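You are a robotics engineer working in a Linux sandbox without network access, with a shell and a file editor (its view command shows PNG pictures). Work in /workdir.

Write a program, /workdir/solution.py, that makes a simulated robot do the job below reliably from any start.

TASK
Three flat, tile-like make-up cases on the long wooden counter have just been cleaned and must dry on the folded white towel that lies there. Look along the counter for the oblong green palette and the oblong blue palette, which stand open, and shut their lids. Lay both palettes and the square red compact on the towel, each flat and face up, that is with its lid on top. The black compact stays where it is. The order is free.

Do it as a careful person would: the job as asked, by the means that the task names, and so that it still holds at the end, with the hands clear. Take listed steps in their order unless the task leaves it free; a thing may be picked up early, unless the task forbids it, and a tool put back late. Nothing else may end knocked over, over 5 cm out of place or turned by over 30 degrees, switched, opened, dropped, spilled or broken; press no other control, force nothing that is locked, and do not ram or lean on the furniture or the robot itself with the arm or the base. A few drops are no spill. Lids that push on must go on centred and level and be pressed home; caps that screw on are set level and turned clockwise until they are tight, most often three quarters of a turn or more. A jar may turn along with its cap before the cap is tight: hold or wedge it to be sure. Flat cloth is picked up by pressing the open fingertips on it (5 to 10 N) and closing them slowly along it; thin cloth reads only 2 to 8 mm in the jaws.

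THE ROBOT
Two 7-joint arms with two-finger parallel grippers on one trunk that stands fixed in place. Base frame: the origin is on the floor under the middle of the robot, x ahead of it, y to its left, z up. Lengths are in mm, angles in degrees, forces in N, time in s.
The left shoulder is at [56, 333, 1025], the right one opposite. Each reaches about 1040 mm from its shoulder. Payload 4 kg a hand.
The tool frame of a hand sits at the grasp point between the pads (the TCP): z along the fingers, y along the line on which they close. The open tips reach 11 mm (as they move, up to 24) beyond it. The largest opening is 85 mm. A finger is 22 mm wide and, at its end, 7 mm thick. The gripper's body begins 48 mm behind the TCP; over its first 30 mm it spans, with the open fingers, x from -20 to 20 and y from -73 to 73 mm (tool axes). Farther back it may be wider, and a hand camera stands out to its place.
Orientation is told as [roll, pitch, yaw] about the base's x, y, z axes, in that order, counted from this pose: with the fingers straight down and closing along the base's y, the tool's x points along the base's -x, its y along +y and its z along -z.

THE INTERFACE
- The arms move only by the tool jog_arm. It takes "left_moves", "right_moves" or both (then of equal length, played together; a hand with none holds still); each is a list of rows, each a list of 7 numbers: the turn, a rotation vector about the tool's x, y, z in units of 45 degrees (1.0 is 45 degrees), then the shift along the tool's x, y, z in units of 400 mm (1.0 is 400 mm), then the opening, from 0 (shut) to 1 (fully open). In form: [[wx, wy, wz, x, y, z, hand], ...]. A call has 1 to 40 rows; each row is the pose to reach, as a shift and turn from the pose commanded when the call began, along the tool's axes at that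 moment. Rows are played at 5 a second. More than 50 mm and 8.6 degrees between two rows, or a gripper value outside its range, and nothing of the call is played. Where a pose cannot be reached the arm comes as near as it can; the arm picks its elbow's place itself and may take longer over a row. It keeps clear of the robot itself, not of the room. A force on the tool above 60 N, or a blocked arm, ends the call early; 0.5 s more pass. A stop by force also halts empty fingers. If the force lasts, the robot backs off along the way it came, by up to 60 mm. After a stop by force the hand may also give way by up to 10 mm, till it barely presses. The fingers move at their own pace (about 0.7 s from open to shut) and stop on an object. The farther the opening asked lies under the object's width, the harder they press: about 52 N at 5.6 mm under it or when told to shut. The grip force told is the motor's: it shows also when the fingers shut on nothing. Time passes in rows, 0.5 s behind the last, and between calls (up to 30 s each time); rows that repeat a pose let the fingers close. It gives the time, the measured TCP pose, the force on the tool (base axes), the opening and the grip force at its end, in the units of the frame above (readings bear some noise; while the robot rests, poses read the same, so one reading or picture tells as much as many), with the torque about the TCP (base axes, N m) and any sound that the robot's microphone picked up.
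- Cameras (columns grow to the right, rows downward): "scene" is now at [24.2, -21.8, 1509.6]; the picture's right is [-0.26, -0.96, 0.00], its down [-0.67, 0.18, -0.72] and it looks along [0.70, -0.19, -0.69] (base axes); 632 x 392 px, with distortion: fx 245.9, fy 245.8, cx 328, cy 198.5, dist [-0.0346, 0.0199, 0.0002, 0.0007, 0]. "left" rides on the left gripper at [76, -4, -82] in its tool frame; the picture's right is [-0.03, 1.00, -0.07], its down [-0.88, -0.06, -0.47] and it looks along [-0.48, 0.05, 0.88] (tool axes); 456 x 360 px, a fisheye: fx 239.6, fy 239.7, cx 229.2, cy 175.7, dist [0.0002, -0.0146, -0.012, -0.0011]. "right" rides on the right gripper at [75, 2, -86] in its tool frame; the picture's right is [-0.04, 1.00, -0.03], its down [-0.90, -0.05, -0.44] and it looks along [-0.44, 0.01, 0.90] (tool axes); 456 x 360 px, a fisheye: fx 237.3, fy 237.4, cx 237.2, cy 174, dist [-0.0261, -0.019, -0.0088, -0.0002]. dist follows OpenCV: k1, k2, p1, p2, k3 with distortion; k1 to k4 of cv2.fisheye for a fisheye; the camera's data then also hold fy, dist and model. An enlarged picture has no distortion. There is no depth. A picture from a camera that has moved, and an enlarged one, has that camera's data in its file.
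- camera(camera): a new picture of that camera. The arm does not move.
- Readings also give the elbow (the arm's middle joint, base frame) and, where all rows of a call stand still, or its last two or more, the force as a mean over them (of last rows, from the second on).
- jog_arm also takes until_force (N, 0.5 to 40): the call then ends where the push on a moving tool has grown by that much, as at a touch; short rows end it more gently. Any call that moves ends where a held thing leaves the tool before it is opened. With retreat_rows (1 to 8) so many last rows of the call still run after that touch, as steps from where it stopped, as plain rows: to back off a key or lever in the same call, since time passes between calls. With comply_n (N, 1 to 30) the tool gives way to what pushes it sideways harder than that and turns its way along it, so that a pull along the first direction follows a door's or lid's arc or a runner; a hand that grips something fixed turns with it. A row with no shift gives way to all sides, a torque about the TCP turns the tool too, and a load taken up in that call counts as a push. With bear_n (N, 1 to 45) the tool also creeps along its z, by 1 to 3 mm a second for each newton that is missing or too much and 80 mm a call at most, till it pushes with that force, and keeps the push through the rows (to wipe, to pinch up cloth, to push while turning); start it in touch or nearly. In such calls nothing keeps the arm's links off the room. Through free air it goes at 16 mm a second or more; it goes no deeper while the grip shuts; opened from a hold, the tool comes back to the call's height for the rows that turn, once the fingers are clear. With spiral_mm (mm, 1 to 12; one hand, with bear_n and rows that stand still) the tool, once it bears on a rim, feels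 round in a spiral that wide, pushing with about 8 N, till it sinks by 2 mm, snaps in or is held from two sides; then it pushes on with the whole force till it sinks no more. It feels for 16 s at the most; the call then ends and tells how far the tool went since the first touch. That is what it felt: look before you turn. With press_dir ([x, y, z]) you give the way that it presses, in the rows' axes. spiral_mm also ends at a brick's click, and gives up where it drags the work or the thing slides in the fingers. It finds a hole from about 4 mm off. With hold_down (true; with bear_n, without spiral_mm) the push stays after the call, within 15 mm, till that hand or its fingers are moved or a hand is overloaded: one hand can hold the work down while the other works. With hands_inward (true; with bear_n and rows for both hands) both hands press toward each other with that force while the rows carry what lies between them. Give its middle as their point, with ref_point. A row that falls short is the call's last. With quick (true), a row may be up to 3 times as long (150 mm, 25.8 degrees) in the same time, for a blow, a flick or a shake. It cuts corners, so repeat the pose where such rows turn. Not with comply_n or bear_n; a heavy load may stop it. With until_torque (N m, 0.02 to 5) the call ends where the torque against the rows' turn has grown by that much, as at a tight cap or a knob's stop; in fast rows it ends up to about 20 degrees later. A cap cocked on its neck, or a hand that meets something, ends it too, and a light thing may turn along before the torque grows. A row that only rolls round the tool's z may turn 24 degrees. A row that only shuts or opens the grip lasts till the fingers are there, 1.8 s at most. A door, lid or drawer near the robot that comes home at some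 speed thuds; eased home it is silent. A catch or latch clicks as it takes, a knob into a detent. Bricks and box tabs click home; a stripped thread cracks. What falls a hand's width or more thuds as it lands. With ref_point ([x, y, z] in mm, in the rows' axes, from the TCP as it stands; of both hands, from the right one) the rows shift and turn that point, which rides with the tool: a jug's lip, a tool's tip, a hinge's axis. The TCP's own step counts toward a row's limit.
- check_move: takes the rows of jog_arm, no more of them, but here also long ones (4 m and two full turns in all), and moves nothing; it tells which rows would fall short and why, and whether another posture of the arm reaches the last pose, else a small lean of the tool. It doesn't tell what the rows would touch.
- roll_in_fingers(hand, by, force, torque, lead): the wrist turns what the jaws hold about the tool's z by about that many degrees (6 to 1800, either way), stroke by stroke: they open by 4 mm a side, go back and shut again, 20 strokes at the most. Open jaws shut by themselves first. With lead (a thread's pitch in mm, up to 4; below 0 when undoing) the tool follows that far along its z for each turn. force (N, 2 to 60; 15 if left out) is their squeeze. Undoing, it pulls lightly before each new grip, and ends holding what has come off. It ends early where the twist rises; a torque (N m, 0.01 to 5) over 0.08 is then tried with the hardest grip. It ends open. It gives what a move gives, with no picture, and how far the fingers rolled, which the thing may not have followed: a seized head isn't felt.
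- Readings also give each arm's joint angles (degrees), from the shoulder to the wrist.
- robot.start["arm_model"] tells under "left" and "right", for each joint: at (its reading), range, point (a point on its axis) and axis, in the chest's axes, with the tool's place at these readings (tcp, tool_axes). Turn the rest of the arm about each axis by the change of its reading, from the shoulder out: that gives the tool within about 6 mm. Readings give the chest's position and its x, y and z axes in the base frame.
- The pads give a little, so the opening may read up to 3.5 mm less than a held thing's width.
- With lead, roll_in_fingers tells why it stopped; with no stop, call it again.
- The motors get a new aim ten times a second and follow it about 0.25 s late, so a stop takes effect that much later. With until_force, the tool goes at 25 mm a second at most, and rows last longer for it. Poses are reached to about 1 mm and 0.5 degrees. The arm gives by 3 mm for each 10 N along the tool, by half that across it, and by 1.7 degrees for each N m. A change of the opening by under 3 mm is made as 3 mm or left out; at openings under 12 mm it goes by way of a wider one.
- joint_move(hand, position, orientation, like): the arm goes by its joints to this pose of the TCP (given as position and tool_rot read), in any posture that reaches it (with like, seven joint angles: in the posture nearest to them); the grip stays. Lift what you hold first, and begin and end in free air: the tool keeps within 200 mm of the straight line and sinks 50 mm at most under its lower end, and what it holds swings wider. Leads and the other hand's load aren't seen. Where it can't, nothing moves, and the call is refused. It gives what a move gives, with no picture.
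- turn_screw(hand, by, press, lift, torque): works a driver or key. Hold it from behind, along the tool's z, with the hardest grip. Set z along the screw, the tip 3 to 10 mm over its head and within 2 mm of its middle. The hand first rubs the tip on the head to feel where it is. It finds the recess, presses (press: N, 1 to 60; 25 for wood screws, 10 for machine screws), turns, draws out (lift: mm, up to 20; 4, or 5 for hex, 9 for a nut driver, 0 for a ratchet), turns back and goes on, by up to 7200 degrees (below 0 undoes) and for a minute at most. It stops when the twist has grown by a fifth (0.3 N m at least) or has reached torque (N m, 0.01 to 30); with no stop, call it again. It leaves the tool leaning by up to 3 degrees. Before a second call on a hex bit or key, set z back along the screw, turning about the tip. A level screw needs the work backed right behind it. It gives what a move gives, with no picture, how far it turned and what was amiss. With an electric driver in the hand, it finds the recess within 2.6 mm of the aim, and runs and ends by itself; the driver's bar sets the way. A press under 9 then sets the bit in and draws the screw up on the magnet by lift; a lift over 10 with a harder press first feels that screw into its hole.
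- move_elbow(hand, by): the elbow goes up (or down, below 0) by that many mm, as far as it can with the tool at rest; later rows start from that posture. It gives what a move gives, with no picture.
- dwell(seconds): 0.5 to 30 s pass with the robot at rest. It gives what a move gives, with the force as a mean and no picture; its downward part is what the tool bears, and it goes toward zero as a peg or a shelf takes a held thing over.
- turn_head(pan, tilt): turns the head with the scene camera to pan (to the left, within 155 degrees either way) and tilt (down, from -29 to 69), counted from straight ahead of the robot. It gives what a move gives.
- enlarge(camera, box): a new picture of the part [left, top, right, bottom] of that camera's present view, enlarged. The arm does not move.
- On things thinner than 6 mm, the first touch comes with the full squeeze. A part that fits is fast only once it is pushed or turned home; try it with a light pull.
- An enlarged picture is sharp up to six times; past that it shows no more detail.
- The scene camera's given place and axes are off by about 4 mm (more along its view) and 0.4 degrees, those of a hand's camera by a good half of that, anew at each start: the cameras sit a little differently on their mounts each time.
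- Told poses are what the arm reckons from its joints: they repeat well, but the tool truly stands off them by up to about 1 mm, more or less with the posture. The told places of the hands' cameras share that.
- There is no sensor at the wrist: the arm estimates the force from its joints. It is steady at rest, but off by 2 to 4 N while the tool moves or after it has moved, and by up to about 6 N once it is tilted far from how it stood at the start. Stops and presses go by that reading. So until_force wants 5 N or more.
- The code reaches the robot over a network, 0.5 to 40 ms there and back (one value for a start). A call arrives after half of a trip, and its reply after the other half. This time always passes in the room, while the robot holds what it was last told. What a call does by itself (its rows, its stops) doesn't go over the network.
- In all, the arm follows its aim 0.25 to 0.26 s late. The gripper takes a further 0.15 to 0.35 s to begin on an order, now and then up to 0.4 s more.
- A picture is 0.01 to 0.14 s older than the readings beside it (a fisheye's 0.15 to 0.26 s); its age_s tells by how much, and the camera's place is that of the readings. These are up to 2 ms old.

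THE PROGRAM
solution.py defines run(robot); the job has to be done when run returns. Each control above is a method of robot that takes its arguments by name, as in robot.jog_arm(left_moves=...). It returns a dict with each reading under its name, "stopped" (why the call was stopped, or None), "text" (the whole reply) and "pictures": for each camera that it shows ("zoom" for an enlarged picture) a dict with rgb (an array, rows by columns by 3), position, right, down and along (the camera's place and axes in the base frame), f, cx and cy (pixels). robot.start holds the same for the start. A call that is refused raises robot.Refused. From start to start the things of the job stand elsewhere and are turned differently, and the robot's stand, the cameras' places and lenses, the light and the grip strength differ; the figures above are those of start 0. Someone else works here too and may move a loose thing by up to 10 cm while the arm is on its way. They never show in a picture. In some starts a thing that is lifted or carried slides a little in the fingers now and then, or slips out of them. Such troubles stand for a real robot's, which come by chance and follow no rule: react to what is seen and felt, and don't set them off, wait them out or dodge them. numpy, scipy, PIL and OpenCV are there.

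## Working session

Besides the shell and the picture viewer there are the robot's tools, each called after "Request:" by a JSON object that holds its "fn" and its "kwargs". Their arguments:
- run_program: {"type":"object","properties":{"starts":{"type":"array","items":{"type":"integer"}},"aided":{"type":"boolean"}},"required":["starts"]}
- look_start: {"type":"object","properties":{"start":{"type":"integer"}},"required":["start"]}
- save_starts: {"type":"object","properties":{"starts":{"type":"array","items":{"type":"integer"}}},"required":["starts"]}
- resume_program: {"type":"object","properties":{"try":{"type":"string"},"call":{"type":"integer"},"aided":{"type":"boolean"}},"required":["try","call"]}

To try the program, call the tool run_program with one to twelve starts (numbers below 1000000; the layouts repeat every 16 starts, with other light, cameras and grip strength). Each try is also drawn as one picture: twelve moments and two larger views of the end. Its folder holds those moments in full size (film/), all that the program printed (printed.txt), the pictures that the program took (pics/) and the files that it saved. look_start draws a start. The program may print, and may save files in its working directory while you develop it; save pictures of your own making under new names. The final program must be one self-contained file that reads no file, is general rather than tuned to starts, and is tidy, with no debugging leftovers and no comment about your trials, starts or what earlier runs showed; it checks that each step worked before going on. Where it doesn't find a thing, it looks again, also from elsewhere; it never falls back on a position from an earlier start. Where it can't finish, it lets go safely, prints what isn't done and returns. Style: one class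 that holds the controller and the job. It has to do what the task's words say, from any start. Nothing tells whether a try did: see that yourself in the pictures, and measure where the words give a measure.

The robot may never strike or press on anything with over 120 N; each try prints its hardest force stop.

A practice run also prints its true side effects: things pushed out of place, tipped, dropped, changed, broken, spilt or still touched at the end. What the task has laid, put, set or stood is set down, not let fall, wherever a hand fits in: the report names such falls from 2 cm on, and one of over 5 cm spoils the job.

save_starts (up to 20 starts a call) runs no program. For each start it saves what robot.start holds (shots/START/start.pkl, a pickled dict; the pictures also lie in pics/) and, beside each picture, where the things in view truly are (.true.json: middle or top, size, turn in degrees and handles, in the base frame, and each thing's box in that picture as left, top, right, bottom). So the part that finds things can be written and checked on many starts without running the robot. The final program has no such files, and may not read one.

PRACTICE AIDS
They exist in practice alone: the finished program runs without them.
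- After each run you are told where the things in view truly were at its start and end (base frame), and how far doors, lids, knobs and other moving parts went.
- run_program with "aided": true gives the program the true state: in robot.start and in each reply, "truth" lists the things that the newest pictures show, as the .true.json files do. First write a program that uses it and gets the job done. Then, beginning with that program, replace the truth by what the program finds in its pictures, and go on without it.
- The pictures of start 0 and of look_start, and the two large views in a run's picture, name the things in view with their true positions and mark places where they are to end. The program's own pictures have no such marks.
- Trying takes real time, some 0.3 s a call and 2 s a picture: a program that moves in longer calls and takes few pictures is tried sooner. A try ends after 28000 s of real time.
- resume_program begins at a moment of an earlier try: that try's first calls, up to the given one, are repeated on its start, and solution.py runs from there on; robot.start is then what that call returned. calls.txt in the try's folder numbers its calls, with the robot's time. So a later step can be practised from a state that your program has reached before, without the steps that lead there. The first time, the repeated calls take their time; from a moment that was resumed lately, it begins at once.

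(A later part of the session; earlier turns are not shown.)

```bash
cd /workdir && cat runs/015_start58/log.txt | cut -c1-200 | head -330
```

```text
  19.1 #3 p-1   jog l 11  [523.7, 394.9, 1095.2] [0.4, 31.8, -179.5] F [-2.3, 0.1, 0.3] w 85.2 g0 q [-25, 1, -12, 105, -9, 43, 17]  
  19.8 #4 p-1   jog l 1  [522.2, 395.1, 1093.8] [-0.2, 31.8, 179.7] F [-2.4, 0.1, 0.5] w 85.2 g0 q [-25, 1, -13, 105, -9, 43, 18]  
  21.4 #6 p0   jog l 5  [623.7, 393.6, 1095.4] [-0.2, 32.2, 179.7] F [-3.6, -0.9, 0.5] w 85.2 g0 q [-19, 14, -12, 90, -1, 44, 9]  
  22.1 #7 p0   jog l 1  [622.2, 394.9, 1095.4] [0.4, 32.3, -179.5] F [-3.2, -0.6, 0.3] w 85.2 g0 q [-19, 14, -12, 90, -2, 44, 9]  
  22.1 #8 p1 mount_error [-2.9 -0.3  2.2]
  23.2 #9 p1   jog l 3  [623.3, 394.8, 1094.2] [-0.2, 31.7, 179.7] F [-2.9, -0.3, 0.5] w 85.2 g0 q [-19, 14, -12, 90, -1, 45, 9]  
  23.9 #10 p1   jog l 1  [622.3, 393.8, 1095.7] [-0.2, 31.8, 179.7] F [-3.0, 0.4, 0.1] w 85.2 g0 q [-19, 14, -12, 90, -1, 45, 8]  
  25.5 #12 p2   jog l 5  [523.5, 394.2, 1094.2] [0.4, 32.4, -179.5] F [-0.9, -0.9, -1.3] w 85.2 g0 q [-24, 1, -12, 106, -10, 42, 18]  
  26.2 #13 p2   jog l 1  [522.5, 393.8, 1095.6] [-0.2, 31.8, -179.9] F [-1.7, -1.3, -0.9] w 85.2 g0 q [-24, 1, -12, 105, -8, 43, 16]  
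  26.2 #14 p3 plane_height [838.90 0.81]
  28.9 #15 p3   jog l 8  [623.6, 394.5, 1093.8] [0.2, 0.2, 179.9] F [-0.7, 0.6, 0.3] w 85.2 g0 q [-12, 38, -13, 44, 8, 98, 3]  
  29.6 #16 p3   jog l 1  [622.6, 394.7, 1094.7] [-0.3, -0.3, 179.9] F [-0.3, 0.5, -0.1] w 85.2 g0 q [-11, 38, -12, 44, 8, 99, 3]  
  29.6 #17 p4 front_edge [[[562.11 248.77] [559.11 548.77]] 0.8641633]
  33.1 #18 p4   jog l 13  [283.0, 644.3, 1119.4] [0.2, 0.0, 179.9] F [-0.1, 0.8, 0.1] w 85.2 g0 q [-56, 10, -1, 82, 0, 88, 55]  
  33.8 #19 p4   jog l 1  [283.1, 644.4, 1120.2] [0.2, 0.1, 179.9] F [0.0, 1.1, 0.0] w 85.2 g0 q [-56, 10, -1, 82, 0, 88, 55]  
  36.7 #20 p4   jog r 11  [523.9, -394.0, 1095.5] [0.1, 32.1, 179.7] F [-1.1, 1.6, 0.8] w 85.2 g0 q [-24, 1, -12, 105, -9, 42, 17]  
  37.4 #21 p4   jog r 1  [523.9, -394.4, 1095.7] [0.1, 32.1, -179.8] F [-1.4, 1.5, 0.5] w 85.2 g0 q [-24, 1, -11, 105, -9, 43, 18]  
  38.9 #23 p5   jog r 5  [624.1, -392.8, 1093.5] [0.0, 32.0, -179.8] F [-0.3, 0.7, 0.8] w 85.2 g0 q [-21, 15, -15, 90, 0, 44, 8]  
  39.6 #24 p5   jog r 1  [623.9, -394.1, 1096.1] [0.1, 32.1, -179.8] F [0.2, 1.0, 1.0] w 85.2 g0 q [-21, 14, -15, 90, 0, 44, 8]  
  39.6 #25 p6 mount_error [ 1.3 -0.1  0.1]
  40.8 #26 p6   jog r 3  [623.7, -393.1, 1093.9] [-0.5, 32.1, 179.4] F [0.7, 1.2, 1.6] w 85.2 g0 q [-21, 14, -15, 90, -1, 44, 7]  
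  41.5 #27 p6   jog r 1  [623.9, -393.9, 1095.0] [0.1, 31.6, -179.8] F [0.5, 1.5, 1.7] w 85.2 g0 q [-21, 15, -15, 89, 0, 45, 8]  
  43.0 #29 p7   jog r 5  [523.1, -393.6, 1094.4] [0.1, 32.3, -179.9] F [0.7, 1.8, -0.2] w 85.2 g0 q [-27, 1, -15, 106, -9, 42, 18]  
  43.7 #30 p7   jog r 1  [524.8, -393.5, 1095.7] [0.2, 31.8, -179.8] F [0.8, 2.3, 0.0] w 85.2 g0 q [-27, 1, -15, 105, -9, 43, 17]  
  43.7 #31 p8 plane_height [834.90 0.84]
  46.1 #32 p8   jog r 8  [623.6, -393.8, 1094.4] [0.0, 0.1, 179.8] F [0.3, 0.4, 0.0] w 85.2 g0 q [-11, 38, -12, 44, 8, 98, 2]  
  46.8 #33 p8   jog r 1  [623.4, -394.2, 1094.9] [0.0, 0.3, 179.8] F [0.2, 0.4, 0.0] w 85.2 g0 q [-11, 38, -12, 44, 8, 98, 2]  
  46.8 #34 p9 front_edge [[[571.79 -541.94] [570.29 -241.94]] 0.524151]
  50.4 #35 p9   jog r 13  [284.1, -645.0, 1121.2] [-0.1, -0.3, -179.9] F [0.5, 0.0, 1.0] w 85.2 g0 q [-55, 10, -1, 81, 0, 89, 54]  
  51.1 #36 p9   jog r 1  [284.8, -644.0, 1120.0] [-0.1, 0.2, -179.9] F [0.7, 0.1, 0.9] w 85.2 g0 q [-56, 10, -1, 82, 0, 88, 55]  
  58.6 #46 p14 fit_towel 0.95 tow err(19.7 -1.2 -2.1 y-0.7 W-15.7 l0.0/0) L6.1 top-5.2
  58.6 #46 p14 sighting red(687 -497 837 y144 W68.0 l0) (0.8s)
  62.4 #47 p14   jog r 11  [581.9, -468.5, 1061.2] [0.1, 19.9, 165.6] F [-0.4, 0.6, 0.3] w 85.2 g0 q [-24, 18, -13, 85, 6, 57, -4]  
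  63.1 #48 p14   jog r 1  [581.7, -469.6, 1062.4] [0.1, 20.0, 165.0] F [-0.2, 0.5, -0.3] w 85.2 g0 q [-24, 18, -12, 85, 6, 57, -4]  
  63.1 #49 p15 fit_case 0.99 red err(2.7 -0.8 -2.1 y0.2 W0.9 l0.0/-0)
  63.1 #49 p15 find red compact -> red err(2.7 -0.8 -2.1 y0.2 W0.9 l0.0/-0) 
  63.1 #49 p15 sighting blu(605 456 837 y232 W60.0 l106) (1.8s)
  68.2 #50 p15   jog r 11  [284.2, -644.8, 1119.4] [0.0, 0.1, -179.8] F [0.5, 0.1, 0.4] w 85.2 g0 q [-56, 10, -1, 82, 0, 88, 55]  
  69.0 #51 p15   jog r 1  [283.8, -643.4, 1118.8] [0.0, 0.0, -179.8] F [0.1, 0.2, 0.2] w 85.2 g0 q [-56, 10, -1, 82, 0, 88, 55]  
  71.6 #52 p15   jog l 10  [500.4, 432.8, 1060.5] [-0.1, 19.8, -167.2] F [-0.7, 0.0, 0.5] w 85.2 g0 q [-28, 7, -16, 100, 3, 53, -2]  
  72.3 #53 p15   jog l 1  [498.7, 432.2, 1062.1] [-0.1, 19.9, -167.2] F [-0.3, -0.4, 0.6] w 85.2 g0 q [-28, 7, -16, 100, 3, 54, -2]  
  72.3 #54 p16 fit_case 0.99 blu err(2.3 -1.2 -2.1 y-0.5 W0.0 l0.6/104)
  72.3 #54 p16 find blue palette -> blu err(2.3 -1.2 -2.1 y-0.5 W0.0 l0.6/104) 
  72.3 #54 p16 sighting gre(662 234 837 y261 W60.0 l115) (1.0s)
  76.3 #55 p16   jog l 7  [555.0, 251.2, 1062.1] [-0.3, 20.3, 170.0] F [-1.7, -0.1, 0.2] w 85.2 g0 q [-13, 15, -28, 92, 10, 55, -8]  
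  77.0 #56 p16   jog l 1  [554.9, 251.5, 1062.3] [0.3, 20.3, 170.7] F [-1.8, -0.1, 0.1] w 85.2 g0 q [-14, 15, -28, 92, 10, 55, -8]  
  77.0 #57 p17 fit_case 0.97 gre err(2.5 -0.8 -2.1 y-0.7 W-0.5 l0.4/114)
  77.0 #57 p17 find green palette -> gre err(2.5 -0.8 -2.1 y-0.7 W-0.5 l0.4/114) 
  82.2 #58 p17   jog l 13  [617.7, 601.4, 932.8] [-0.2, -0.2, 180.0] F [0.1, -0.4, 0.9] w 0.0 g53 q [-32, 49, -16, 53, 13, 79, 19]  
  82.8 #59 p17   jog l 1  [618.7, 599.4, 930.6] [-0.1, -0.2, 179.9] F [-0.5, -0.1, 1.0] w 0.0 g53 q [-32, 49, -16, 53, 13, 79, 19]  
  87.3 #60 p17   jog l 23 6.0 [617.1, 599.6, 863.2] [0.1, 0.1, 179.9] F [0.1, -0.9, 2.2] w 0.0 g53 q [-34, 52, -17, 60, 14, 69, 18] STOP stopped in row 20 (left hand): the force on the tool changed by
  88.7 #61 p17   jog l 15 6.0 [618.2, 599.7, 863.3] [0.1, 0.2, 179.9] F [0.3, -1.0, 2.0] w 0.0 g53 q [-34, 52, -17, 60, 14, 69, 18] STOP stopped in row 5 (left hand): the force on the tool changed by 
  88.7 #61 p17 feel [618.4 600.  841.1] -> True 
  88.7 #61 p17 set_level 839.05 -> None 
  92.3 #62 p17   jog l 15  [546.7, 250.5, 1063.2] [-0.1, 19.7, 170.3] F [-0.6, 0.2, 0.0] w 85.2 g0 q [-13, 14, -28, 93, 9, 56, -7]  
  93.0 #63 p17   jog l 1  [545.6, 250.5, 1064.2] [0.0, 20.2, 170.4] F [-0.3, 0.3, -0.1] w 85.2 g0 q [-13, 13, -28, 93, 9, 55, -7]  
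  93.0 #64 p18 fit_case 0.98 gre err(1.7 -1.0 0.0 y-0.7 W-0.8 l0.2/114)
  93.0 #64 p18 find green palette -> gre err(1.7 -1.0 0.0 y-0.7 W-0.8 l0.2/114) 
  93.0 #64 p18 plan_swing  -> [31.37 [pinch_pose[1, 0, 0] gre(674 228 839 y260 W61.2 l90) gre(674 228 839 y320 W61.2 l48)]] (0.3s)
  99.8 #65 p18   jog l 20  [707.3, 221.8, 967.4] [-0.1, 0.1, 80.0] F [1.4, -0.1, 0.2] w 28.0 g0 q [0, 58, -37, 34, 30, 94, 80]  
 100.5 #66 p18   jog l 1  [706.1, 222.9, 966.5] [0.0, 0.1, 80.4] F [0.5, -0.5, 0.4] w 28.0 g0 q [0, 58, -36, 34, 30, 93, 80]  
 100.5 #67 p19 track_case 0.88 gre err(1.4 -0.3 0.0 y-0.4 W-1.3 l-0.1/114)
 100.5 #67 p19 confirm gre(652 232 839 y260 W61.2 l114) -> gre err(1.4 -0.3 0.0 y-0.4 W-0.8 l-0.1/114) 
 101.3 #68 p19   jog l 1  [706.0, 223.4, 948.6] [-0.1, 0.1, 80.4] F [0.4, 0.3, 0.8] w 28.0 g0 q [-1, 58, -38, 38, 32, 91, 78]  
 103.4 #69 p19   jog l 8 6.0 [706.4, 224.0, 916.2] [-0.2, -0.3, 80.9] F [0.9, -0.4, 0.6] w 28.0 g0 q [-2, 59, -38, 42, 32, 86, 77]  
 103.4 #69 p19 feel [706.2 223.6 916.8] -> False 
 105.3 #70 p19   jog l 4  [706.6, 224.0, 922.6] [-0.2, -0.3, 80.9] F [-0.3, 0.4, 6.5] w 6.4 g65 q [-2, 59, -38, 42, 32, 86, 77]  
 109.8 #71 p19   jog l 20  [667.8, 215.9, 904.5] [-43.5, 0.6, 139.8] F [0.1, -0.5, 12.9] w 5.2 g64 q [29, 45, -2, 83, 55, 58, -24]  
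 111.1 #72 p19   jog l 4  [667.6, 215.8, 904.3] [-43.5, 0.6, 139.9] F [0.0, -0.7, 13.2] w 5.2 g63 q [29, 45, -2, 83, 55, 58, -24]  
 113.4 #73 p19   jog l 4  [667.7, 216.0, 904.5] [-43.5, 0.5, 139.9] F [-1.1, -0.5, 1.0] w 18.8 g0 q [29, 45, -2, 83, 55, 58, -24]  
 114.7 #74 p19   jog l 4  [643.2, 190.9, 932.1] [-42.2, 0.0, 140.4] F [-1.4, -1.1, -0.1] w 18.8 g0 q [31, 42, -4, 82, 52, 63, -22]  
 114.7 #74 p19 swing_lid gre(652 232 839 y260 W61.2 l114) -> gre(674 228 839 y320 W61.2 l48) 
 114.7 #74 p19 plan_push  -> [0.00 push_pose[0, 0]] (0.0s)
 118.1 #75 p19   jog l 14  [692.4, 250.8, 961.2] [0.2, 0.2, 140.1] F [0.9, -2.0, 0.9] w 0.0 g52 q [1, 52, -18, 44, 14, 86, 27]  
 118.8 #76 p19   jog l 1  [692.1, 249.5, 961.7] [-0.3, 0.0, 140.6] F [0.8, -1.7, 1.0] w 0.0 g53 q [1, 51, -18, 44, 14, 86, 26]  
 118.8 #77 p20 track_case 1.00 gre err(1.6 -0.8 0.0 y0.2 W-1.7 l0.5/45)
 118.8 #77 p20 confirm gre(674 228 839 y320 W61.2 l48) -> gre err(1.6 -0.8 0.0 y0.2 W-0.8 l0.5/45) 
 120.2 #78 p20   jog l 4  [698.6, 250.8, 921.2] [0.3, 0.0, 140.0] F [1.0, -0.2, 0.3] w 0.0 g53 q [1, 54, -17, 46, 14, 82, 27]  
 123.0 #79 p20   jog l 11 20 [676.1, 222.9, 886.9] [-0.2, -0.2, 140.0] F [0.6, -0.3, 1.2] w 0.0 g53 q [2, 52, -19, 56, 16, 74, 22]  
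 124.8 #80 p20   jog l 9 7 [675.8, 221.5, 879.4] [0.1, 0.3, 140.5] F [-0.2, -1.0, 3.4] w 0.0 g53 q [2, 52, -19, 57, 15, 72, 21] STOP stopped in row 6 (left hand): the force on the tool changed by as m
 126.4 #81 p20   jog l 12 7 [675.5, 222.0, 879.5] [0.2, 0.3, 140.5] F [-0.6, -1.3, 3.8] w 0.0 g52 q [2, 52, -19, 57, 15, 72, 21] STOP stopped in row 6 (left hand): the force on the tool changed by as 
 126.4 #81 p20 feel [674.2 221.1 862.2] -> True 
 126.4 #81 p20 touch_lid gre(683 231 839 y320 W61.2 l0) -> 3.26 
 128.7 #82 p20   jog l 9 bear15 [676.8, 221.9, 878.3] [0.0, 0.3, 140.1] F [-3.2, -0.5, 15.1] w 0.0 g56 q [2, 53, -19, 57, 15, 72, 22]  
 131.0 #83 p20   jog l 9 bear28 [677.5, 221.6, 876.5] [-0.2, 0.5, 140.1] F [-5.9, 0.0, 27.3] w 0.0 g56 q [2, 53, -18, 58, 15, 71, 22]  click
 132.3 #84 p20   jog l 4  [676.1, 222.2, 907.1] [0.2, 0.0, 140.0] F [0.6, -0.5, -0.4] w 0.0 g53 q [2, 51, -19, 54, 15, 76, 22]  
 132.3 #84 p20 push_lid gre(674 228 839 y320 W61.2 l48) -> None 
 135.3 #85 p20   jog l 12  [575.2, 248.8, 1064.3] [-0.4, 20.1, 170.7] F [-1.4, -0.4, 0.0] w 85.2 g0 q [-2, 16, -15, 88, 6, 56, -5]  
 136.0 #86 p20   jog l 1  [576.0, 248.4, 1063.9] [0.2, 19.9, 170.4] F [-1.2, -0.7, 0.2] w 85.2 g0 q [-3, 16, -16, 88, 6, 56, -4]  
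 136.0 #87 p21 fit_case 1.00 gre err(1.4 -2.2 0.0 y-0.8 W-0.0 l0.0/-0)
 136.0 #87 p21 find green palette -> gre err(1.4 -2.2 0.0 y-0.8 W-0.0 l0.0/-0) 
 136.0 #87 p21 plan_grasp  -> [0.00 grasp_pose[0, 22, [-24, 0, 0]]] (0.0s)
 139.7 #88 p21   jog l 11  [647.3, 259.4, 900.8] [0.2, 22.2, 139.4] F [-0.7, -0.6, 0.2] w 85.2 g0 q [-16, 38, -24, 89, 1, 38, 38]  
 140.4 #89 p21   jog l 1  [646.4, 259.7, 899.2] [-0.3, 21.9, 139.3] F [-0.8, -0.2, -0.3] w 85.2 g0 q [-15, 38, -24, 90, 2, 37, 38]  
 140.4 #90 p22 track_case 0.95 gre err(0.6 -1.1 0.0 y-0.2 W-0.4 l0.0/-0)
 140.4 #90 p22 confirm gre(681 230 839 y319 W62.0 l0) -> gre err(0.6 -1.1 0.0 y-0.2 W-0.0 l0.0/-0) 
 141.3 #91 p22   jog l 2  [658.6, 250.1, 875.4] [-0.3, 21.9, 139.2] F [-0.7, 0.0, 0.0] w 85.2 g0 q [-13, 41, -23, 89, 3, 35, 37]  
 143.9 #92 p22   jog l 14 6.0 [658.0, 250.2, 853.6] [0.2, 22.0, 139.9] F [-1.4, -0.1, 2.6] w 85.2 g0 q [-13, 43, -23, 90, 3, 32, 37] STOP stopped in row 10 (left hand): the force on the tool changed b
 145.5 #93 p22   jog l 13 6.0 [657.9, 250.3, 853.5] [-0.1, 22.2, 139.8] F [-1.0, -0.2, 2.4] w 85.2 g0 q [-13, 43, -23, 90, 3, 32, 37] STOP stopped in row 5 (left hand): the force on the tool changed b
 145.5 #93 p22 feel [657.8 250.2 835.5] -> True 
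 145.5 #93 p22 set_level 838.99 -> None 
 146.2 #94 p22   jog l 1  [657.2, 250.7, 861.9] [0.1, 21.8, 139.9] F [-0.7, -0.5, 0.7] w 85.2 g0 q [-13, 42, -22, 89, 3, 34, 36]  
 148.1 #95 p22   jog l 4  [657.3, 250.7, 862.1] [0.1, 21.8, 139.9] F [-0.9, -0.5, 0.9] w 62.0 g65 q [-13, 42, -22, 89, 3, 34, 36]  
 148.1 #95 p22 pick_up gre(681 230 839 y319 W62.0 l0) -> [gre(681 231 839 y320 W62.0 l0) fn] 
 154.8 #96 p22   jog l 31  [603.3, 17.8, 1169.4] [-0.3, -68.1, -89.9] F [-0.9, 1.4, 0.1] w 62.0 g66 q [-9, 37, -21, 70, -58, 74, -80]  
 159.5 #97 p22   jog r 21  [603.0, -62.9, 1139.4] [0.3, -67.9, 90.0] F [-0.5, -1.3, 0.2] w 85.2 g0 q [-10, 37, -14, 73, -61, 79, -73]  
 160.2 #98 p22   jog r 1  [602.9, -64.1, 1139.2] [0.1, -67.9, 89.6] F [-0.7, -1.1, 0.6] w 85.2 g0 q [-10, 37, -14, 74, -62, 78, -73]  
 163.3 #99 p22   jog r 13 9 [602.5, -16.1, 1121.6] [-0.1, -68.3, 90.3] F [-0.3, -1.3, 0.4] w 85.2 g0 q [-6, 38, -15, 76, -63, 73, -72]  
 163.3 #99 p22 feel [ 603.   -17.  1120.8] -> False 
 165.4 #100 p22   jog r 4  [602.8, -17.0, 1121.8] [0.0, -68.3, 89.9] F [2.0, -1.7, 0.7] w 62.0 g65 q [-6, 38, -15, 76, -63, 73, -72]  
 167.1 #101 p22   jog l 4  [603.3, 17.4, 1169.7] [-0.5, -68.1, -89.9] F [-0.5, 0.9, 1.0] w 76.0 g0 q [-8, 37, -21, 70, -58, 74, -81]  
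 168.8 #102 p22   jog l 6  [603.9, 92.7, 1199.9] [-0.2, -68.0, -89.9] F [-0.3, 0.7, 1.1] w 76.0 g0 q [-16, 36, -20, 65, -57, 84, -82]  
 173.6 #103 p22   jog l 21  [282.9, 644.2, 1118.0] [0.3, 0.1, -179.9] F [0.3, -0.6, -0.9] w 76.0 g0 q [-63, 10, -10, 82, 2, 88, 53]  
 174.3 #104 p22   jog l 1  [283.1, 644.1, 1119.9] [-0.2, -0.2, 179.8] F [0.7, 0.0, -0.8] w 76.0 g0 q [-63, 10, -10, 82, 2, 88, 53]  
 174.3 #104 p22 pass_over gre(681 231 839 y320 W62.0 l0) -> [gre(603 0 1132 y360 W62.0 l0) fn] 
 174.3 #104 p22 plan_spot  -> [0.00 gre(716 -198 923 y358 W62.0 l0)] (0.0s)
 181.0 #105 p22   jog r 31  [734.6, -198.9, 965.9] [0.2, 22.2, 177.7] F [0.4, 1.0, 0.5] w 62.0 g65 q [15, 40, 2, 66, 6, 52, -18]  
 181.0 #105 p22 carry gre(603 0 1132 y360 W62.0 l0) -> None 
 182.0 #107 p23 fit_towel 0.98 tow err(17.7 -1.0 -0.0 y-0.9 W-15.7 l0.0/0) L6.1 top-3.1
 184.0 #108 p23   jog r 6 8 [734.8, -198.8, 945.4] [-0.3, 22.1, 177.5] F [0.4, 2.0, 3.9] w 62.0 g65 q [14, 42, 2, 68, 6, 49, -19]  
 185.7 #109 p23   jog r 4  [734.5, -198.6, 944.4] [-0.3, 22.1, 177.5] F [0.1, 2.6, 1.1] w 76.4 g0 q [14, 42, 2, 69, 6, 48, -19]  
 187.2 #110 p23   jog r 5  [715.4, -197.9, 991.1] [-0.3, 22.2, 177.5] F [-0.2, 0.7, 1.0] w 76.4 g0 q [15, 37, 2, 69, 6, 53, -19]  
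 187.2 #110 p23 lay_on_towel gre(681 230 839 y319 W62.0 l0) -> None 
 188.9 #111 p23   jog r 6  [635.5, -214.3, 1090.9] [0.0, 20.0, -168.4] F [-0.8, 0.4, 0.8] w 85.2 g0 q [9, 24, -4, 72, 2, 65, -1]  
 189.6 #112 p23   jog r 1  [637.1, -214.8, 1091.9] [0.0, 19.9, -168.4] F [-0.8, 0.0, 0.9] w 85.2 g0 q [9, 24, -4, 71, 2, 65, -1]  
 189.6 #113 p24 fit_case 0.98 gre err(1.4 0.5 -6.1 y0.2 W-0.7 l0.0/-0)
 189.6 #113 p24 find green palette -> gre err(1.4 0.5 -6.1 y0.2 W-0.7 l0.0/-0) 
 189.6 #113 p24 !! TAB wrong -2.0 178.1700019378113
 192.0 #114 p24   jog r 5  [581.3, -146.6, 1092.0] [0.1, 20.2, -159.8] F [-0.6, 0.1, 0.3] w 85.2 g0 q [14, 19, -8, 79, 3, 62, -1]  
 192.7 #115 p24   jog r 1  [581.5, -145.9, 1090.7] [0.0, 20.1, -159.9] F [-0.4, 0.1, 0.3] w 85.2 g0 q [14, 19, -8, 79, 3, 62, -1]  
 192.7 #116 p25 plan_grasp  -> [0.00 grasp_pose[180, 22, [24, 0, 0]]] (0.0s)
 194.8 #117 p25   jog r 7  [672.6, -198.3, 983.7] [0.2, 21.8, 178.1] F [0.0, 1.5, 0.8] w 85.2 g0 q [16, 32, 1, 79, 8, 49, -21]  
 195.6 #118 p25   jog r 1  [672.9, -197.0, 983.7] [0.2, 21.8, 178.2] F [-0.3, 1.1, 1.0] w 85.2 g0 q [16, 32, 1, 79, 8, 49, -21]  
 195.6 #119 p26 track_case 0.97 gre err(1.9 0.4 -9.1 y-0.6 W-0.5 l0.0/0)
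< truncated lines 135-202 >
...2 plan_grasp  -> [0.00 grasp_pose[0, 22, [-24, 0, 0]]] (0.0s)
 291.0 #167 p32   jog l 12  [615.8, 434.3, 900.6] [0.2, 22.0, -128.3] F [-1.4, -1.5, -0.1] w 85.2 g0 q [-2, 33, 0, 93, 25, 41, -67]  
 291.7 #168 p32   jog l 1  [614.4, 436.6, 900.1] [0.1, 21.9, -128.3] F [-1.0, -1.5, 0.0] w 85.2 g0 q [-2, 33, 0, 94, 25, 41, -67]  
 291.7 #169 p33 track_case 1.00 blu err(1.2 -0.9 -0.0 y-0.2 W0.6 l0.0/-0)
 291.7 #169 p33 confirm blu(643 471 839 y52 W62.8 l0) -> blu err(1.2 -0.9 -0.0 y-0.2 W0.8 l0.0/-0) 
 292.7 #170 p33   jog l 2  [623.7, 449.0, 875.4] [-0.3, 21.7, -128.0] F [-1.4, -0.6, 0.9] w 85.2 g0 q [-3, 37, 1, 92, 25, 39, -67]  
 295.3 #171 p33   jog l 14 6.0 [623.6, 447.9, 853.7] [0.0, 22.4, -128.4] F [-1.2, 0.3, 0.6] w 85.2 g0 q [-1, 38, 3, 95, 27, 35, -69] STOP stopped in row 11 (left hand): the force on the tool changed b
 296.7 #172 p33   jog l 13 6.0 [623.9, 448.4, 853.7] [0.0, 22.4, -128.4] F [-1.2, 0.5, 0.6] w 85.2 g1 q [-1, 38, 3, 95, 26, 35, -69] STOP stopped in row 4 (left hand): the force on the tool changed by
 296.7 #172 p33 feel [623.8 448.7 835.5] -> True 
 296.7 #172 p33 set_level 839.17 -> None 
 297.4 #173 p33   jog l 1  [623.6, 449.5, 862.2] [-0.2, 21.7, -127.9] F [-0.2, -0.3, 0.3] w 85.2 g0 q [-2, 38, 2, 93, 25, 37, -67]  
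 299.5 #174 p33   jog l 4  [623.8, 449.3, 862.4] [-0.3, 21.7, -127.9] F [-0.2, -0.4, 0.3] w 62.0 g64 q [-2, 38, 2, 93, 25, 37, -67]  
 299.5 #174 p33 pick_up blu(643 471 839 y52 W62.8 l0) -> [blu(642 472 839 y52 W62.8 l0) fn] 
 305.6 #175 p33   jog l 28  [600.3, 16.5, 1168.2] [0.2, -68.1, -90.3] F [-1.9, 2.0, -1.0] w 62.0 g64 q [-11, 37, -26, 71, -56, 72, -81]  
 310.7 #176 p33   jog r 21  [602.4, -63.0, 1140.7] [0.6, -68.1, 89.6] F [0.4, -1.3, 0.3] w 84.8 g0 q [-9, 37, -12, 74, -62, 80, -73]  
 311.4 #177 p33   jog r 1  [603.6, -63.0, 1139.5] [-1.0, -67.9, 91.0] F [0.4, -1.1, 0.1] w 84.8 g0 q [-9, 37, -12, 74, -62, 79, -72]  
 314.5 #178 p33   jog r 13 9 [602.9, -17.3, 1121.1] [0.0, -68.0, 89.7] F [-0.1, -0.9, 0.3] w 84.8 g0 q [-5, 38, -13, 76, -64, 73, -72]  
 314.5 #178 p33 feel [ 603.   -16.8 1120.9] -> False 
 316.4 #179 p33   jog r 4  [601.9, -17.8, 1120.9] [0.0, -68.0, 89.8] F [-1.5, -1.8, 0.8] w 62.0 g64 q [-5, 38, -13, 76, -64, 74, -71]  
 318.1 #180 p33   jog l 4  [600.2, 16.8, 1169.0] [0.9, -67.8, -90.8] F [-1.5, 2.3, 0.1] w 76.0 g0 q [-11, 37, -26, 71, -56, 72, -81]  
 319.9 #181 p33   jog l 6  [600.0, 91.8, 1199.2] [1.0, -67.8, -90.8] F [-0.9, 0.9, 0.4] w 76.0 g0 q [-19, 36, -26, 67, -53, 81, -83]  
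 324.6 #182 p33   jog l 21  [286.0, 645.2, 1118.5] [0.2, 0.0, 179.6] F [0.6, 0.4, -0.2] w 76.0 g0 q [-69, 11, -18, 81, 3, 88, 52]  
 325.3 #183 p33   jog l 1  [283.0, 644.7, 1119.2] [0.2, 0.0, -179.9] F [0.9, 0.7, -0.4] w 76.0 g0 q [-69, 11, -18, 82, 3, 88, 51]  
 325.3 #183 p33 pass_over blu(642 472 839 y52 W62.8 l0) -> [blu(603 0 1133 y-0 W62.8 l0) fn] 
 325.3 #183 p33 plan_spot  -> [0.00 blu(716 -198 923 y358 W62.8 l0)] (0.0s)
 332.2 #184 p33   jog r 31  [733.6, -199.2, 964.8] [-0.2, 21.9, 177.5] F [-0.4, -0.9, 2.2] w 62.0 g65 q [15, 41, 3, 66, 5, 52, -18]  
 332.2 #184 p33 carry blu(603 0 1133 y-0 W62.8 l0) -> None 
 333.2 #186 p34 fit_towel 0.98 tow err(17.1 -0.3 2.2 y-0.6 W-15.7 l0.0/0) L5.1 top-3.0
 334.9 #187 p34   jog r 5 8 [734.2, -199.0, 945.5] [0.0, 22.3, 177.5] F [-0.1, -0.1, 4.1] w 62.0 g64 q [15, 41, 3, 69, 5, 48, -18]  
 336.6 #188 p34   jog r 4  [734.2, -199.1, 944.7] [0.0, 22.3, 177.5] F [-0.3, 0.4, 1.6] w 76.4 g0 q [15, 41, 3, 69, 5, 48, -18]  
 338.1 #189 p34   jog r 5  [715.7, -197.7, 990.5] [0.0, 22.3, 177.5] F [0.4, -0.8, 1.4] w 76.4 g0 q [16, 37, 3, 69, 5, 53, -18]  
 338.1 #189 p34 lay_on_towel blu(643 471 839 y52 W62.8 l0) -> None 
 339.8 #190 p34   jog r 6  [635.7, -215.1, 1092.8] [0.0, 20.2, -168.0] F [0.1, 1.2, 2.1] w 85.2 g0 q [9, 24, -3, 72, 1, 65, 0]  
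 340.5 #191 p34   jog r 1  [636.3, -214.4, 1091.1] [0.1, 19.6, -168.5] F [0.3, 1.4, 1.8] w 85.2 g0 q [10, 24, -3, 71, 1, 66, -1]  
 340.5 #192 p35 fit_case 0.99 blu err(1.3 -0.9 -5.0 y0.3 W-0.8 l0.0/-0)
 340.5 #192 p35 find blue palette -> blu err(1.3 -0.9 -5.0 y0.3 W-0.8 l0.0/-0) 
 340.5 #192 p35 !! TAB wrong 178.0 358.32550341802914
 343.2 #193 p35   jog r 5  [580.8, -146.4, 1092.1] [-0.2, 20.1, -160.3] F [0.3, 0.8, 1.0] w 85.2 g0 q [15, 19, -6, 79, 2, 62, -1]  
 343.9 #194 p35   jog r 1  [581.1, -146.5, 1092.1] [0.2, 19.8, -160.1] F [0.5, 0.6, 1.1] w 85.2 g0 q [15, 19, -6, 78, 3, 63, -1]  
 343.9 #195 p36 plan_grasp  -> [0.00 grasp_pose[0, 22, [-24, 0, 0]]] (0.0s)
 346.1 #196 p36   jog r 7  [672.6, -197.1, 983.9] [0.0, 22.1, 178.7] F [-0.3, 0.3, 1.5] w 85.2 g0 q [17, 32, 2, 79, 6, 48, -20]  
 346.8 #197 p36   jog r 1  [672.2, -197.9, 983.6] [0.0, 22.1, 178.2] F [0.4, 0.2, 1.8] w 85.2 g0 q [17, 32, 3, 80, 6, 48, -20]  
 346.8 #198 p37 track_case 0.98 blu err(0.9 -0.3 -5.0 y0.2 W-0.8 l0.0/-0)
 346.8 #198 p37 confirm blu(717 -199 923 y358 W61.2 l0) -> blu err(0.9 -0.3 -5.0 y0.2 W-0.8 l0.0/-0) 
 347.8 #199 p37   jog r 2  [686.9, -197.1, 960.1] [0.0, 22.1, 178.2] F [-0.3, 0.9, 2.4] w 85.2 g0 q [16, 35, 3, 78, 6, 46, -20]  
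 350.1 #200 p37   jog r 9 6.0 [686.6, -197.4, 934.6] [-0.1, 21.6, 178.1] F [-0.1, 0.9, 1.3] w 85.2 g0 q [16, 36, 3, 80, 6, 43, -20]  
 350.1 #200 p37 feel [ 687.  -197.4  934.5] -> False 
 350.8 #201 p37   jog r 1  [686.1, -197.8, 944.0] [0.1, 22.1, 178.2] F [0.2, 0.7, 0.5] w 85.2 g0 q [16, 36, 3, 80, 7, 43, -20]  
 352.7 #202 p37   jog r 4  [686.2, -197.6, 944.2] [0.1, 22.1, 178.2] F [0.2, 0.6, 1.1] w 62.0 g64 q [16, 36, 3, 80, 7, 43, -20]  
 352.7 #202 p37 pick_up blu(717 -199 923 y358 W61.2 l0) -> [blu(717 -198 923 y358 W61.2 l0) fn] 
 358.6 #203 p37   jog r 27  [603.3, -17.9, 1169.2] [0.3, -68.0, 89.7] F [0.8, -1.4, -1.0] w 62.0 g64 q [-4, 36, -11, 70, -64, 78, -78]  
 363.5 #204 p37   jog l 21  [605.4, 63.7, 1137.9] [-0.1, -67.9, -89.7] F [-2.1, 2.1, 0.0] w 84.8 g0 q [-16, 39, -27, 73, -54, 74, -76]  
 364.2 #205 p37   jog l 1  [602.8, 63.7, 1140.1] [0.2, -67.8, -90.0] F [-2.0, 1.8, 0.1] w 84.8 g0 q [-17, 39, -27, 74, -54, 74, -76]  
 367.3 #206 p37   jog l 13 9 [603.9, 16.7, 1121.0] [0.0, -67.9, -90.4] F [-1.5, 2.7, 0.9] w 84.8 g0 q [-13, 41, -29, 74, -54, 68, -76]  
 367.3 #206 p37 feel [ 603.8   17.3 1121.1] -> False 
 369.4 #207 p37   jog l 4  [603.4, 18.0, 1120.9] [0.1, -68.2, -90.6] F [-3.3, 2.7, 1.3] w 62.0 g65 q [-13, 41, -29, 74, -54, 68, -76]  
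 371.3 #208 p37   jog r 4  [603.4, -18.0, 1169.3] [-0.3, -67.8, 90.7] F [1.3, -0.4, -1.0] w 76.0 g0 q [-3, 36, -11, 70, -63, 78, -78]  
 373.0 #209 p37   jog r 6  [603.4, -92.1, 1199.8] [-0.5, -67.8, 90.8] F [0.0, -1.2, 0.4] w 76.0 g0 q [-10, 35, -10, 66, -62, 88, -80]  
 377.7 #210 p37   jog r 21  [282.1, -643.1, 1118.2] [-0.4, -0.2, 179.8] F [-0.3, 0.6, 0.8] w 76.0 g0 q [-53, 10, 2, 82, 0, 88, 55]  
 378.4 #211 p37   jog r 1  [284.6, -643.0, 1119.1] [0.3, 0.1, 179.9] F [-0.5, 0.3, 0.6] w 76.0 g0 q [-53, 9, 2, 82, 0, 88, 55]  
 378.4 #211 p37 pass_over blu(717 -198 923 y358 W61.2 l0) -> [blu(604 0 1133 y360 W61.2 l0) fn] 
 378.4 #211 p37 plan_spot  -> [602.71 blu(689 -167 923 y358 W61.2 l0)] (1.3s)
 386.7 #212 p37   jog l 28  [686.6, -150.5, 969.7] [-0.1, 22.2, 177.6] F [-0.8, -0.2, -0.5] w 62.0 g65 q [43, 70, -4, 3, 18, 90, -39]  
 386.7 #212 p37 !! carry the hand did not arrive (out of reach)
 386.7 #212 p37 !! lay_on_towel the hand did not arrive (out of reach)
 388.0 #213 p37   jog l 4  [686.8, -150.5, 970.1] [-0.1, 22.3, 177.7] F [-0.7, -0.3, -0.4] w 62.0 g64 q [43, 70, -4, 3, 18, 90, -39]  
 389.9 #214 p37   jog l 7 6.0 [686.4, -150.8, 946.5] [0.0, 22.3, 177.7] F [-1.6, -0.7, 2.0] w 62.0 g64 q [42, 66, -4, 17, 18, 80, -42]  
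 389.9 #214 p37 feel [ 686.8 -150.5  944.5] -> False 
 391.6 #215 p37   jog l 4  [686.6, -150.7, 944.3] [0.0, 22.3, 177.7] F [-1.3, -0.2, -1.1] w 76.4 g0 q [42, 66, -4, 18, 18, 80, -42]  
 392.9 #216 p37   jog l 4  [655.5, -140.4, 991.5] [0.1, 22.4, 177.7] F [-0.9, -0.8, -2.0] w 76.4 g0 q [43, 57, -4, 28, 18, 78, -44]  
 395.4 #217 p37   jog l 10  [623.2, -101.0, 1091.2] [0.4, 20.0, 142.3] F [-0.8, -0.1, -0.2] w 85.2 g0 q [32, 45, -16, 35, 12, 81, -4]  
 396.1 #218 p37   jog l 1  [622.5, -100.7, 1091.3] [-0.1, 19.8, 142.1] F [-1.0, 0.6, 0.0] w 85.2 g0 q [33, 45, -16, 35, 13, 81, -4]  
 396.1 #219 p38 fit_case 0.98 blu err(0.1 -0.7 4.0 y-0.5 W-0.6 l0.0/-0)
 396.1 #219 p38 find blue palette -> blu err(0.1 -0.7 4.0 y-0.5 W-0.6 l0.0/-0) 
 396.1 #219 p38 plan_grasp  -> [189.44 grasp_pose[180, 32, [24, 0, 0]]] (1.6s)
 403.6 #220 p38   jog l 23  [282.2, 645.0, 1121.1] [-0.2, 0.0, -179.9] F [0.4, 0.5, 0.3] w 85.2 g0 q [-38, 10, 20, 83, -3, 88, 58]  
 404.3 #221 p38   jog l 1  [283.5, 643.3, 1120.9] [0.1, -0.1, -180.0] F [-0.4, 0.3, 0.7] w 85.2 g0 q [-38, 10, 20, 82, -3, 89, 58]  
 407.6 #222 p38   jog r 11  [572.1, -459.7, 1065.1] [0.0, 19.7, 166.1] F [-0.7, -0.2, 1.3] w 84.8 g0 q [-20, 17, -8, 87, 3, 57, -2]  
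 408.3 #223 p38   jog r 1  [572.6, -461.5, 1064.0] [0.0, 20.2, 166.1] F [0.3, 0.0, 1.5] w 84.8 g0 q [-20, 16, -8, 87, 3, 56, -2]  
 408.3 #224 p39 fit_case 1.00 red err(2.3 -1.5 0.2 y0.2 W0.0 l0.0/-0)
 408.3 #224 p39 find red compact -> red err(2.3 -1.5 0.2 y0.2 W0.0 l0.0/-0) 
 408.3 #224 p39 plan_grasp  -> [38.66 grasp_pose[90, 8, [0, np.float64(-17.0), 0]]] (0.0s)
 414.4 #225 p39   jog r 25  [691.4, -469.0, 902.6] [-0.1, 7.8, 53.9] F [1.3, 0.2, 2.2] w 84.8 g0 q [-4, 57, 16, 42, -6, 85, -112]  
 415.2 #226 p39   jog r 1  [690.8, -470.1, 900.3] [-0.1, 7.8, 54.4] F [1.8, 0.1, 1.3] w 84.8 g0 q [-4, 57, 15, 42, -6, 85, -112]  
 415.2 #227 p40 track_case 1.00 red err(0.3 -1.1 0.2 y0.2 W-0.1 l0.0/-0)
 415.2 #227 p40 confirm red(677 -489 839 y144 W63.0 l0) -> red err(0.3 -1.1 0.2 y0.2 W0.0 l0.0/-0) 
 416.1 #228 p40   jog r 2  [685.2, -473.3, 873.4] [0.2, 8.4, 54.4] F [2.1, 0.2, 0.7] w 84.8 g0 q [-4, 58, 16, 46, -6, 81, -112]  
 418.9 #229 p40   jog r 14 6.0 [685.8, -474.2, 851.6] [0.0, 7.8, 53.9] F [0.3, -0.5, 1.6] w 84.8 g0 q [-4, 58, 16, 48, -6, 77, -112] STOP stopped in row 11 (right hand): the force on the tool changed 
 420.4 #230 p40   jog r 12 6.0 [686.0, -474.4, 851.6] [0.0, 7.8, 53.9] F [0.3, -0.3, 1.9] w 84.8 g0 q [-4, 58, 16, 48, -6, 77, -112] STOP stopped in row 5 (right hand): the force on the tool changed b
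 420.4 #230 p40 feel [ 685.6 -473.8  833.8] -> True 
 420.4 #230 p40 set_level 839.03 -> None 
 421.1 #231 p40   jog r 1  [685.5, -473.7, 860.6] [-0.2, 8.3, 54.4] F [0.3, -0.2, 0.4] w 84.8 g0 q [-4, 58, 16, 48, -6, 78, -112]  
 423.4 #232 p40   jog r 4  [685.5, -473.8, 860.7] [-0.1, 8.3, 54.4] F [0.6, -0.4, 0.7] w 63.2 g64 q [-4, 58, 16, 48, -6, 78, -112]  
 423.4 #232 p40 pick_up red(677 -489 839 y144 W63.0 l0) -> [red(675 -488 839 y144 W63.0 l0) fn] 
 429.9 #233 p40   jog r 30  [604.1, -15.3, 1157.7] [0.6, -82.3, 89.2] F [1.5, -1.2, -0.6] w 63.2 g64 q [-14, 42, -26, 79, -70, 73, -65]  
 435.2 #234 p40   jog l 23  [603.7, 64.6, 1130.5] [-0.5, -81.9, -89.5] F [-1.8, 2.5, 1.4] w 85.2 g0 q [-2, 41, 3, 81, -82, 91, -58]  
 435.9 #235 p40   jog l 1  [603.8, 64.2, 1129.5] [-0.1, -81.8, -89.8] F [-1.5, 2.7, 1.0] w 85.2 g0 q [-2, 41, 3, 81, -82, 91, -57]  
 439.0 #236 p40   jog l 13 9 [603.7, 15.9, 1122.5] [-0.9, -82.3, -89.1] F [-2.6, 3.3, 0.5] w 85.2 g0 q [2, 42, 2, 82, -85, 86, -57]  
 439.0 #236 p40 feel [ 603.8   15.3 1122.6] -> False 
 440.9 #237 p40   jog l 4  [603.6, 16.2, 1122.3] [-0.9, -82.3, -89.1] F [-3.3, 3.2, 0.5] w 63.2 g64 q [2, 42, 2, 82, -85, 86, -57]  
 442.6 #238 p40   jog r 4  [604.4, -16.2, 1157.4] [0.4, -82.2, 89.4] F [0.0, -1.0, -0.5] w 77.2 g0 q [-14, 42, -26, 78, -70, 73, -65]  
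 444.3 #239 p40   jog r 6  [603.4, -95.1, 1168.8] [0.5, -82.1, 89.5] F [0.8, -0.9, 0.7] w 77.2 g0 q [-21, 42, -25, 76, -67, 82, -66]  
 449.4 #240 p40   jog r 23  [284.2, -643.7, 1119.1] [0.0, 0.1, -179.8] F [-0.3, -0.9, 1.0] w 77.2 g0 q [-68, 10, -16, 82, 3, 88, 52]  
 450.1 #241 p40   jog r 1  [284.4, -643.6, 1120.1] [0.0, 0.0, 179.7] F [-0.1, -0.8, 1.3] w 77.2 g0 q [-68, 10, -16, 82, 3, 88, 51]  
 450.1 #241 p40 pass_over red(675 -488 839 y144 W63.0 l0) -> [red(604 0 1132 y270 W63.0 l0) fn] 
 450.1 #241 p40 plan_spot  -> [1488.72 red(657 -241 923 y178 W63.0 l0)] (1.3s)
 460.1 #242 p40   jog l 40  [554.1, -154.9, 975.6] [0.1, 7.7, 93.0] F [-1.1, -0.4, -1.0] w 63.2 g64 q [43, 56, 3, 30, -8, 89, 46]  
 461.5 #243 p40   jog l 5  [572.7, -175.2, 970.6] [-0.3, 8.0, 87.7] F [0.3, 0.5, 0.4] w 63.2 g64 q [42, 69, 2, 2, -8, 103, 49]  
 461.5 #243 p40 !! carry the hand did not arrive (out of reach)
 461.5 #243 p40 !! lay_on_towel the hand did not arrive (out of reach)
 462.8 #244 p40   jog l 4  [573.0, -174.9, 971.1] [-0.3, 8.0, 87.8] F [0.2, 0.6, 0.3] w 63.2 g64 q [42, 69, 2, 2, -8, 103, 49]  
 466.9 #245 p40   jog l 29 6.0 [572.8, -176.0, 914.9] [-0.9, 8.0, 87.7] F [-0.4, 0.2, 4.4] w 63.2 g65 q [42, 63, 2, 27, -7, 85, 51] STOP stopped in row 18 (left hand): the force on the tool changed by
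 470.1 #246 p40   jog l 38 6.0 [572.8, -176.1, 909.1] [-1.1, 8.1, 87.3] F [0.0, 0.1, 5.6] w 63.2 g65 q [42, 62, 2, 28, -7, 84, 51] STOP stopped in row 13 (left hand): the force on the tool changed by 
 471.5 #247 p40   jog l 13 6.0 [573.4, -175.8, 907.5] [-1.0, 7.9, 87.4] F [-0.9, 0.6, 6.6] w 63.2 g64 q [42, 63, 2, 28, -7, 84, 51] STOP stopped in row 5 (left hand): the force on the tool changed by 
 473.9 #248 p40   jog l 33 6.0 [573.5, -176.0, 907.4] [-1.0, 8.3, 87.4] F [-0.9, 0.4, 6.7] w 63.2 g65 q [42, 63, 1, 28, -7, 83, 51] STOP stopped in row 10 (left hand): the force on the tool changed by
 473.9 #248 p40 feel [ 573.  -174.9  858.7] -> True 
 476.7 #249 p40   jog l 4  [573.1, -176.2, 910.4] [-1.5, 8.2, 87.4] F [-0.9, -0.2, 1.1] w 76.8 g0 q [43, 62, 2, 29, -7, 83, 51]  thud, thud
 478.0 #250 p40   jog l 4  [567.2, -160.2, 951.6] [0.2, 8.2, 87.6] F [0.9, 0.8, -0.7] w 76.8 g0 q [41, 60, 1, 26, -7, 89, 51]  
 483.6 #251 p40   jog l 25  [280.6, 643.2, 1122.0] [-0.1, -0.4, -179.7] F [0.5, -0.8, 0.4] w 76.8 g0 q [-17, 11, 48, 83, -8, 89, 64]  
 484.3 #252 p40   jog l 1  [283.3, 644.0, 1121.0] [0.0, 0.1, 179.7] F [0.2, -0.5, 0.5] w 76.8 g0 q [-17, 12, 48, 83, -9, 89, 65]  
 487.9 #253 p40   jog r 14  [469.5, -207.0, 1064.3] [-0.1, 20.0, -162.9] F [0.1, -0.2, 0.9] w 85.2 g0 q [-31, 6, -52, 103, 7, 54, -6]  
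 488.6 #254 p40   jog r 1  [469.4, -207.5, 1064.2] [-0.1, 20.0, -162.9] F [0.1, -0.3, 0.9] w 85.2 g0 q [-31, 6, -52, 103, 7, 54, -6]  
 488.6 #255 p41 fit_case 0.00 red err(1345.9 1354.3 840.0 y13.9 W-0.2 l0.0/0)
 488.6 #256 p42 sighting red(880 -245 923 y90 W68.0 l0) (3.5s)
 495.6 #257 p42   jog r 10  [771.7, -255.3, 1064.1] [0.4, 20.1, -173.3] F [0.3, 1.5, 1.0] w 85.2 g0 q [-5, 48, -35, 39, 30, 78, -10]  
 496.4 #258 p42   jog r 1  [772.7, -256.4, 1063.9] [-0.4, 19.9, -174.1] F [-0.4, 1.4, 1.0] w 85.2 g0 q [-5, 49, -35, 38, 29, 79, -10]  
 496.4 #259 p43 fit_case 0.23 red err(1694.9 1251.3 840.0 y11.1 W1.4 l123.7/0)
 498.7 #260 p43   jog r 5  [757.4, -371.0, 1064.7] [-0.1, 20.3, 177.1] F [0.4, 2.5, 0.5] w 85.2 g0 q [-16, 45, -36, 45, 28, 75, -12]  
 499.4 #261 p43   jog r 1  [756.1, -371.0, 1063.6] [0.4, 19.6, 176.8] F [1.2, 1.7, 0.3] w 85.2 g0 q [-15, 45, -35, 44, 29, 76, -12]  
```

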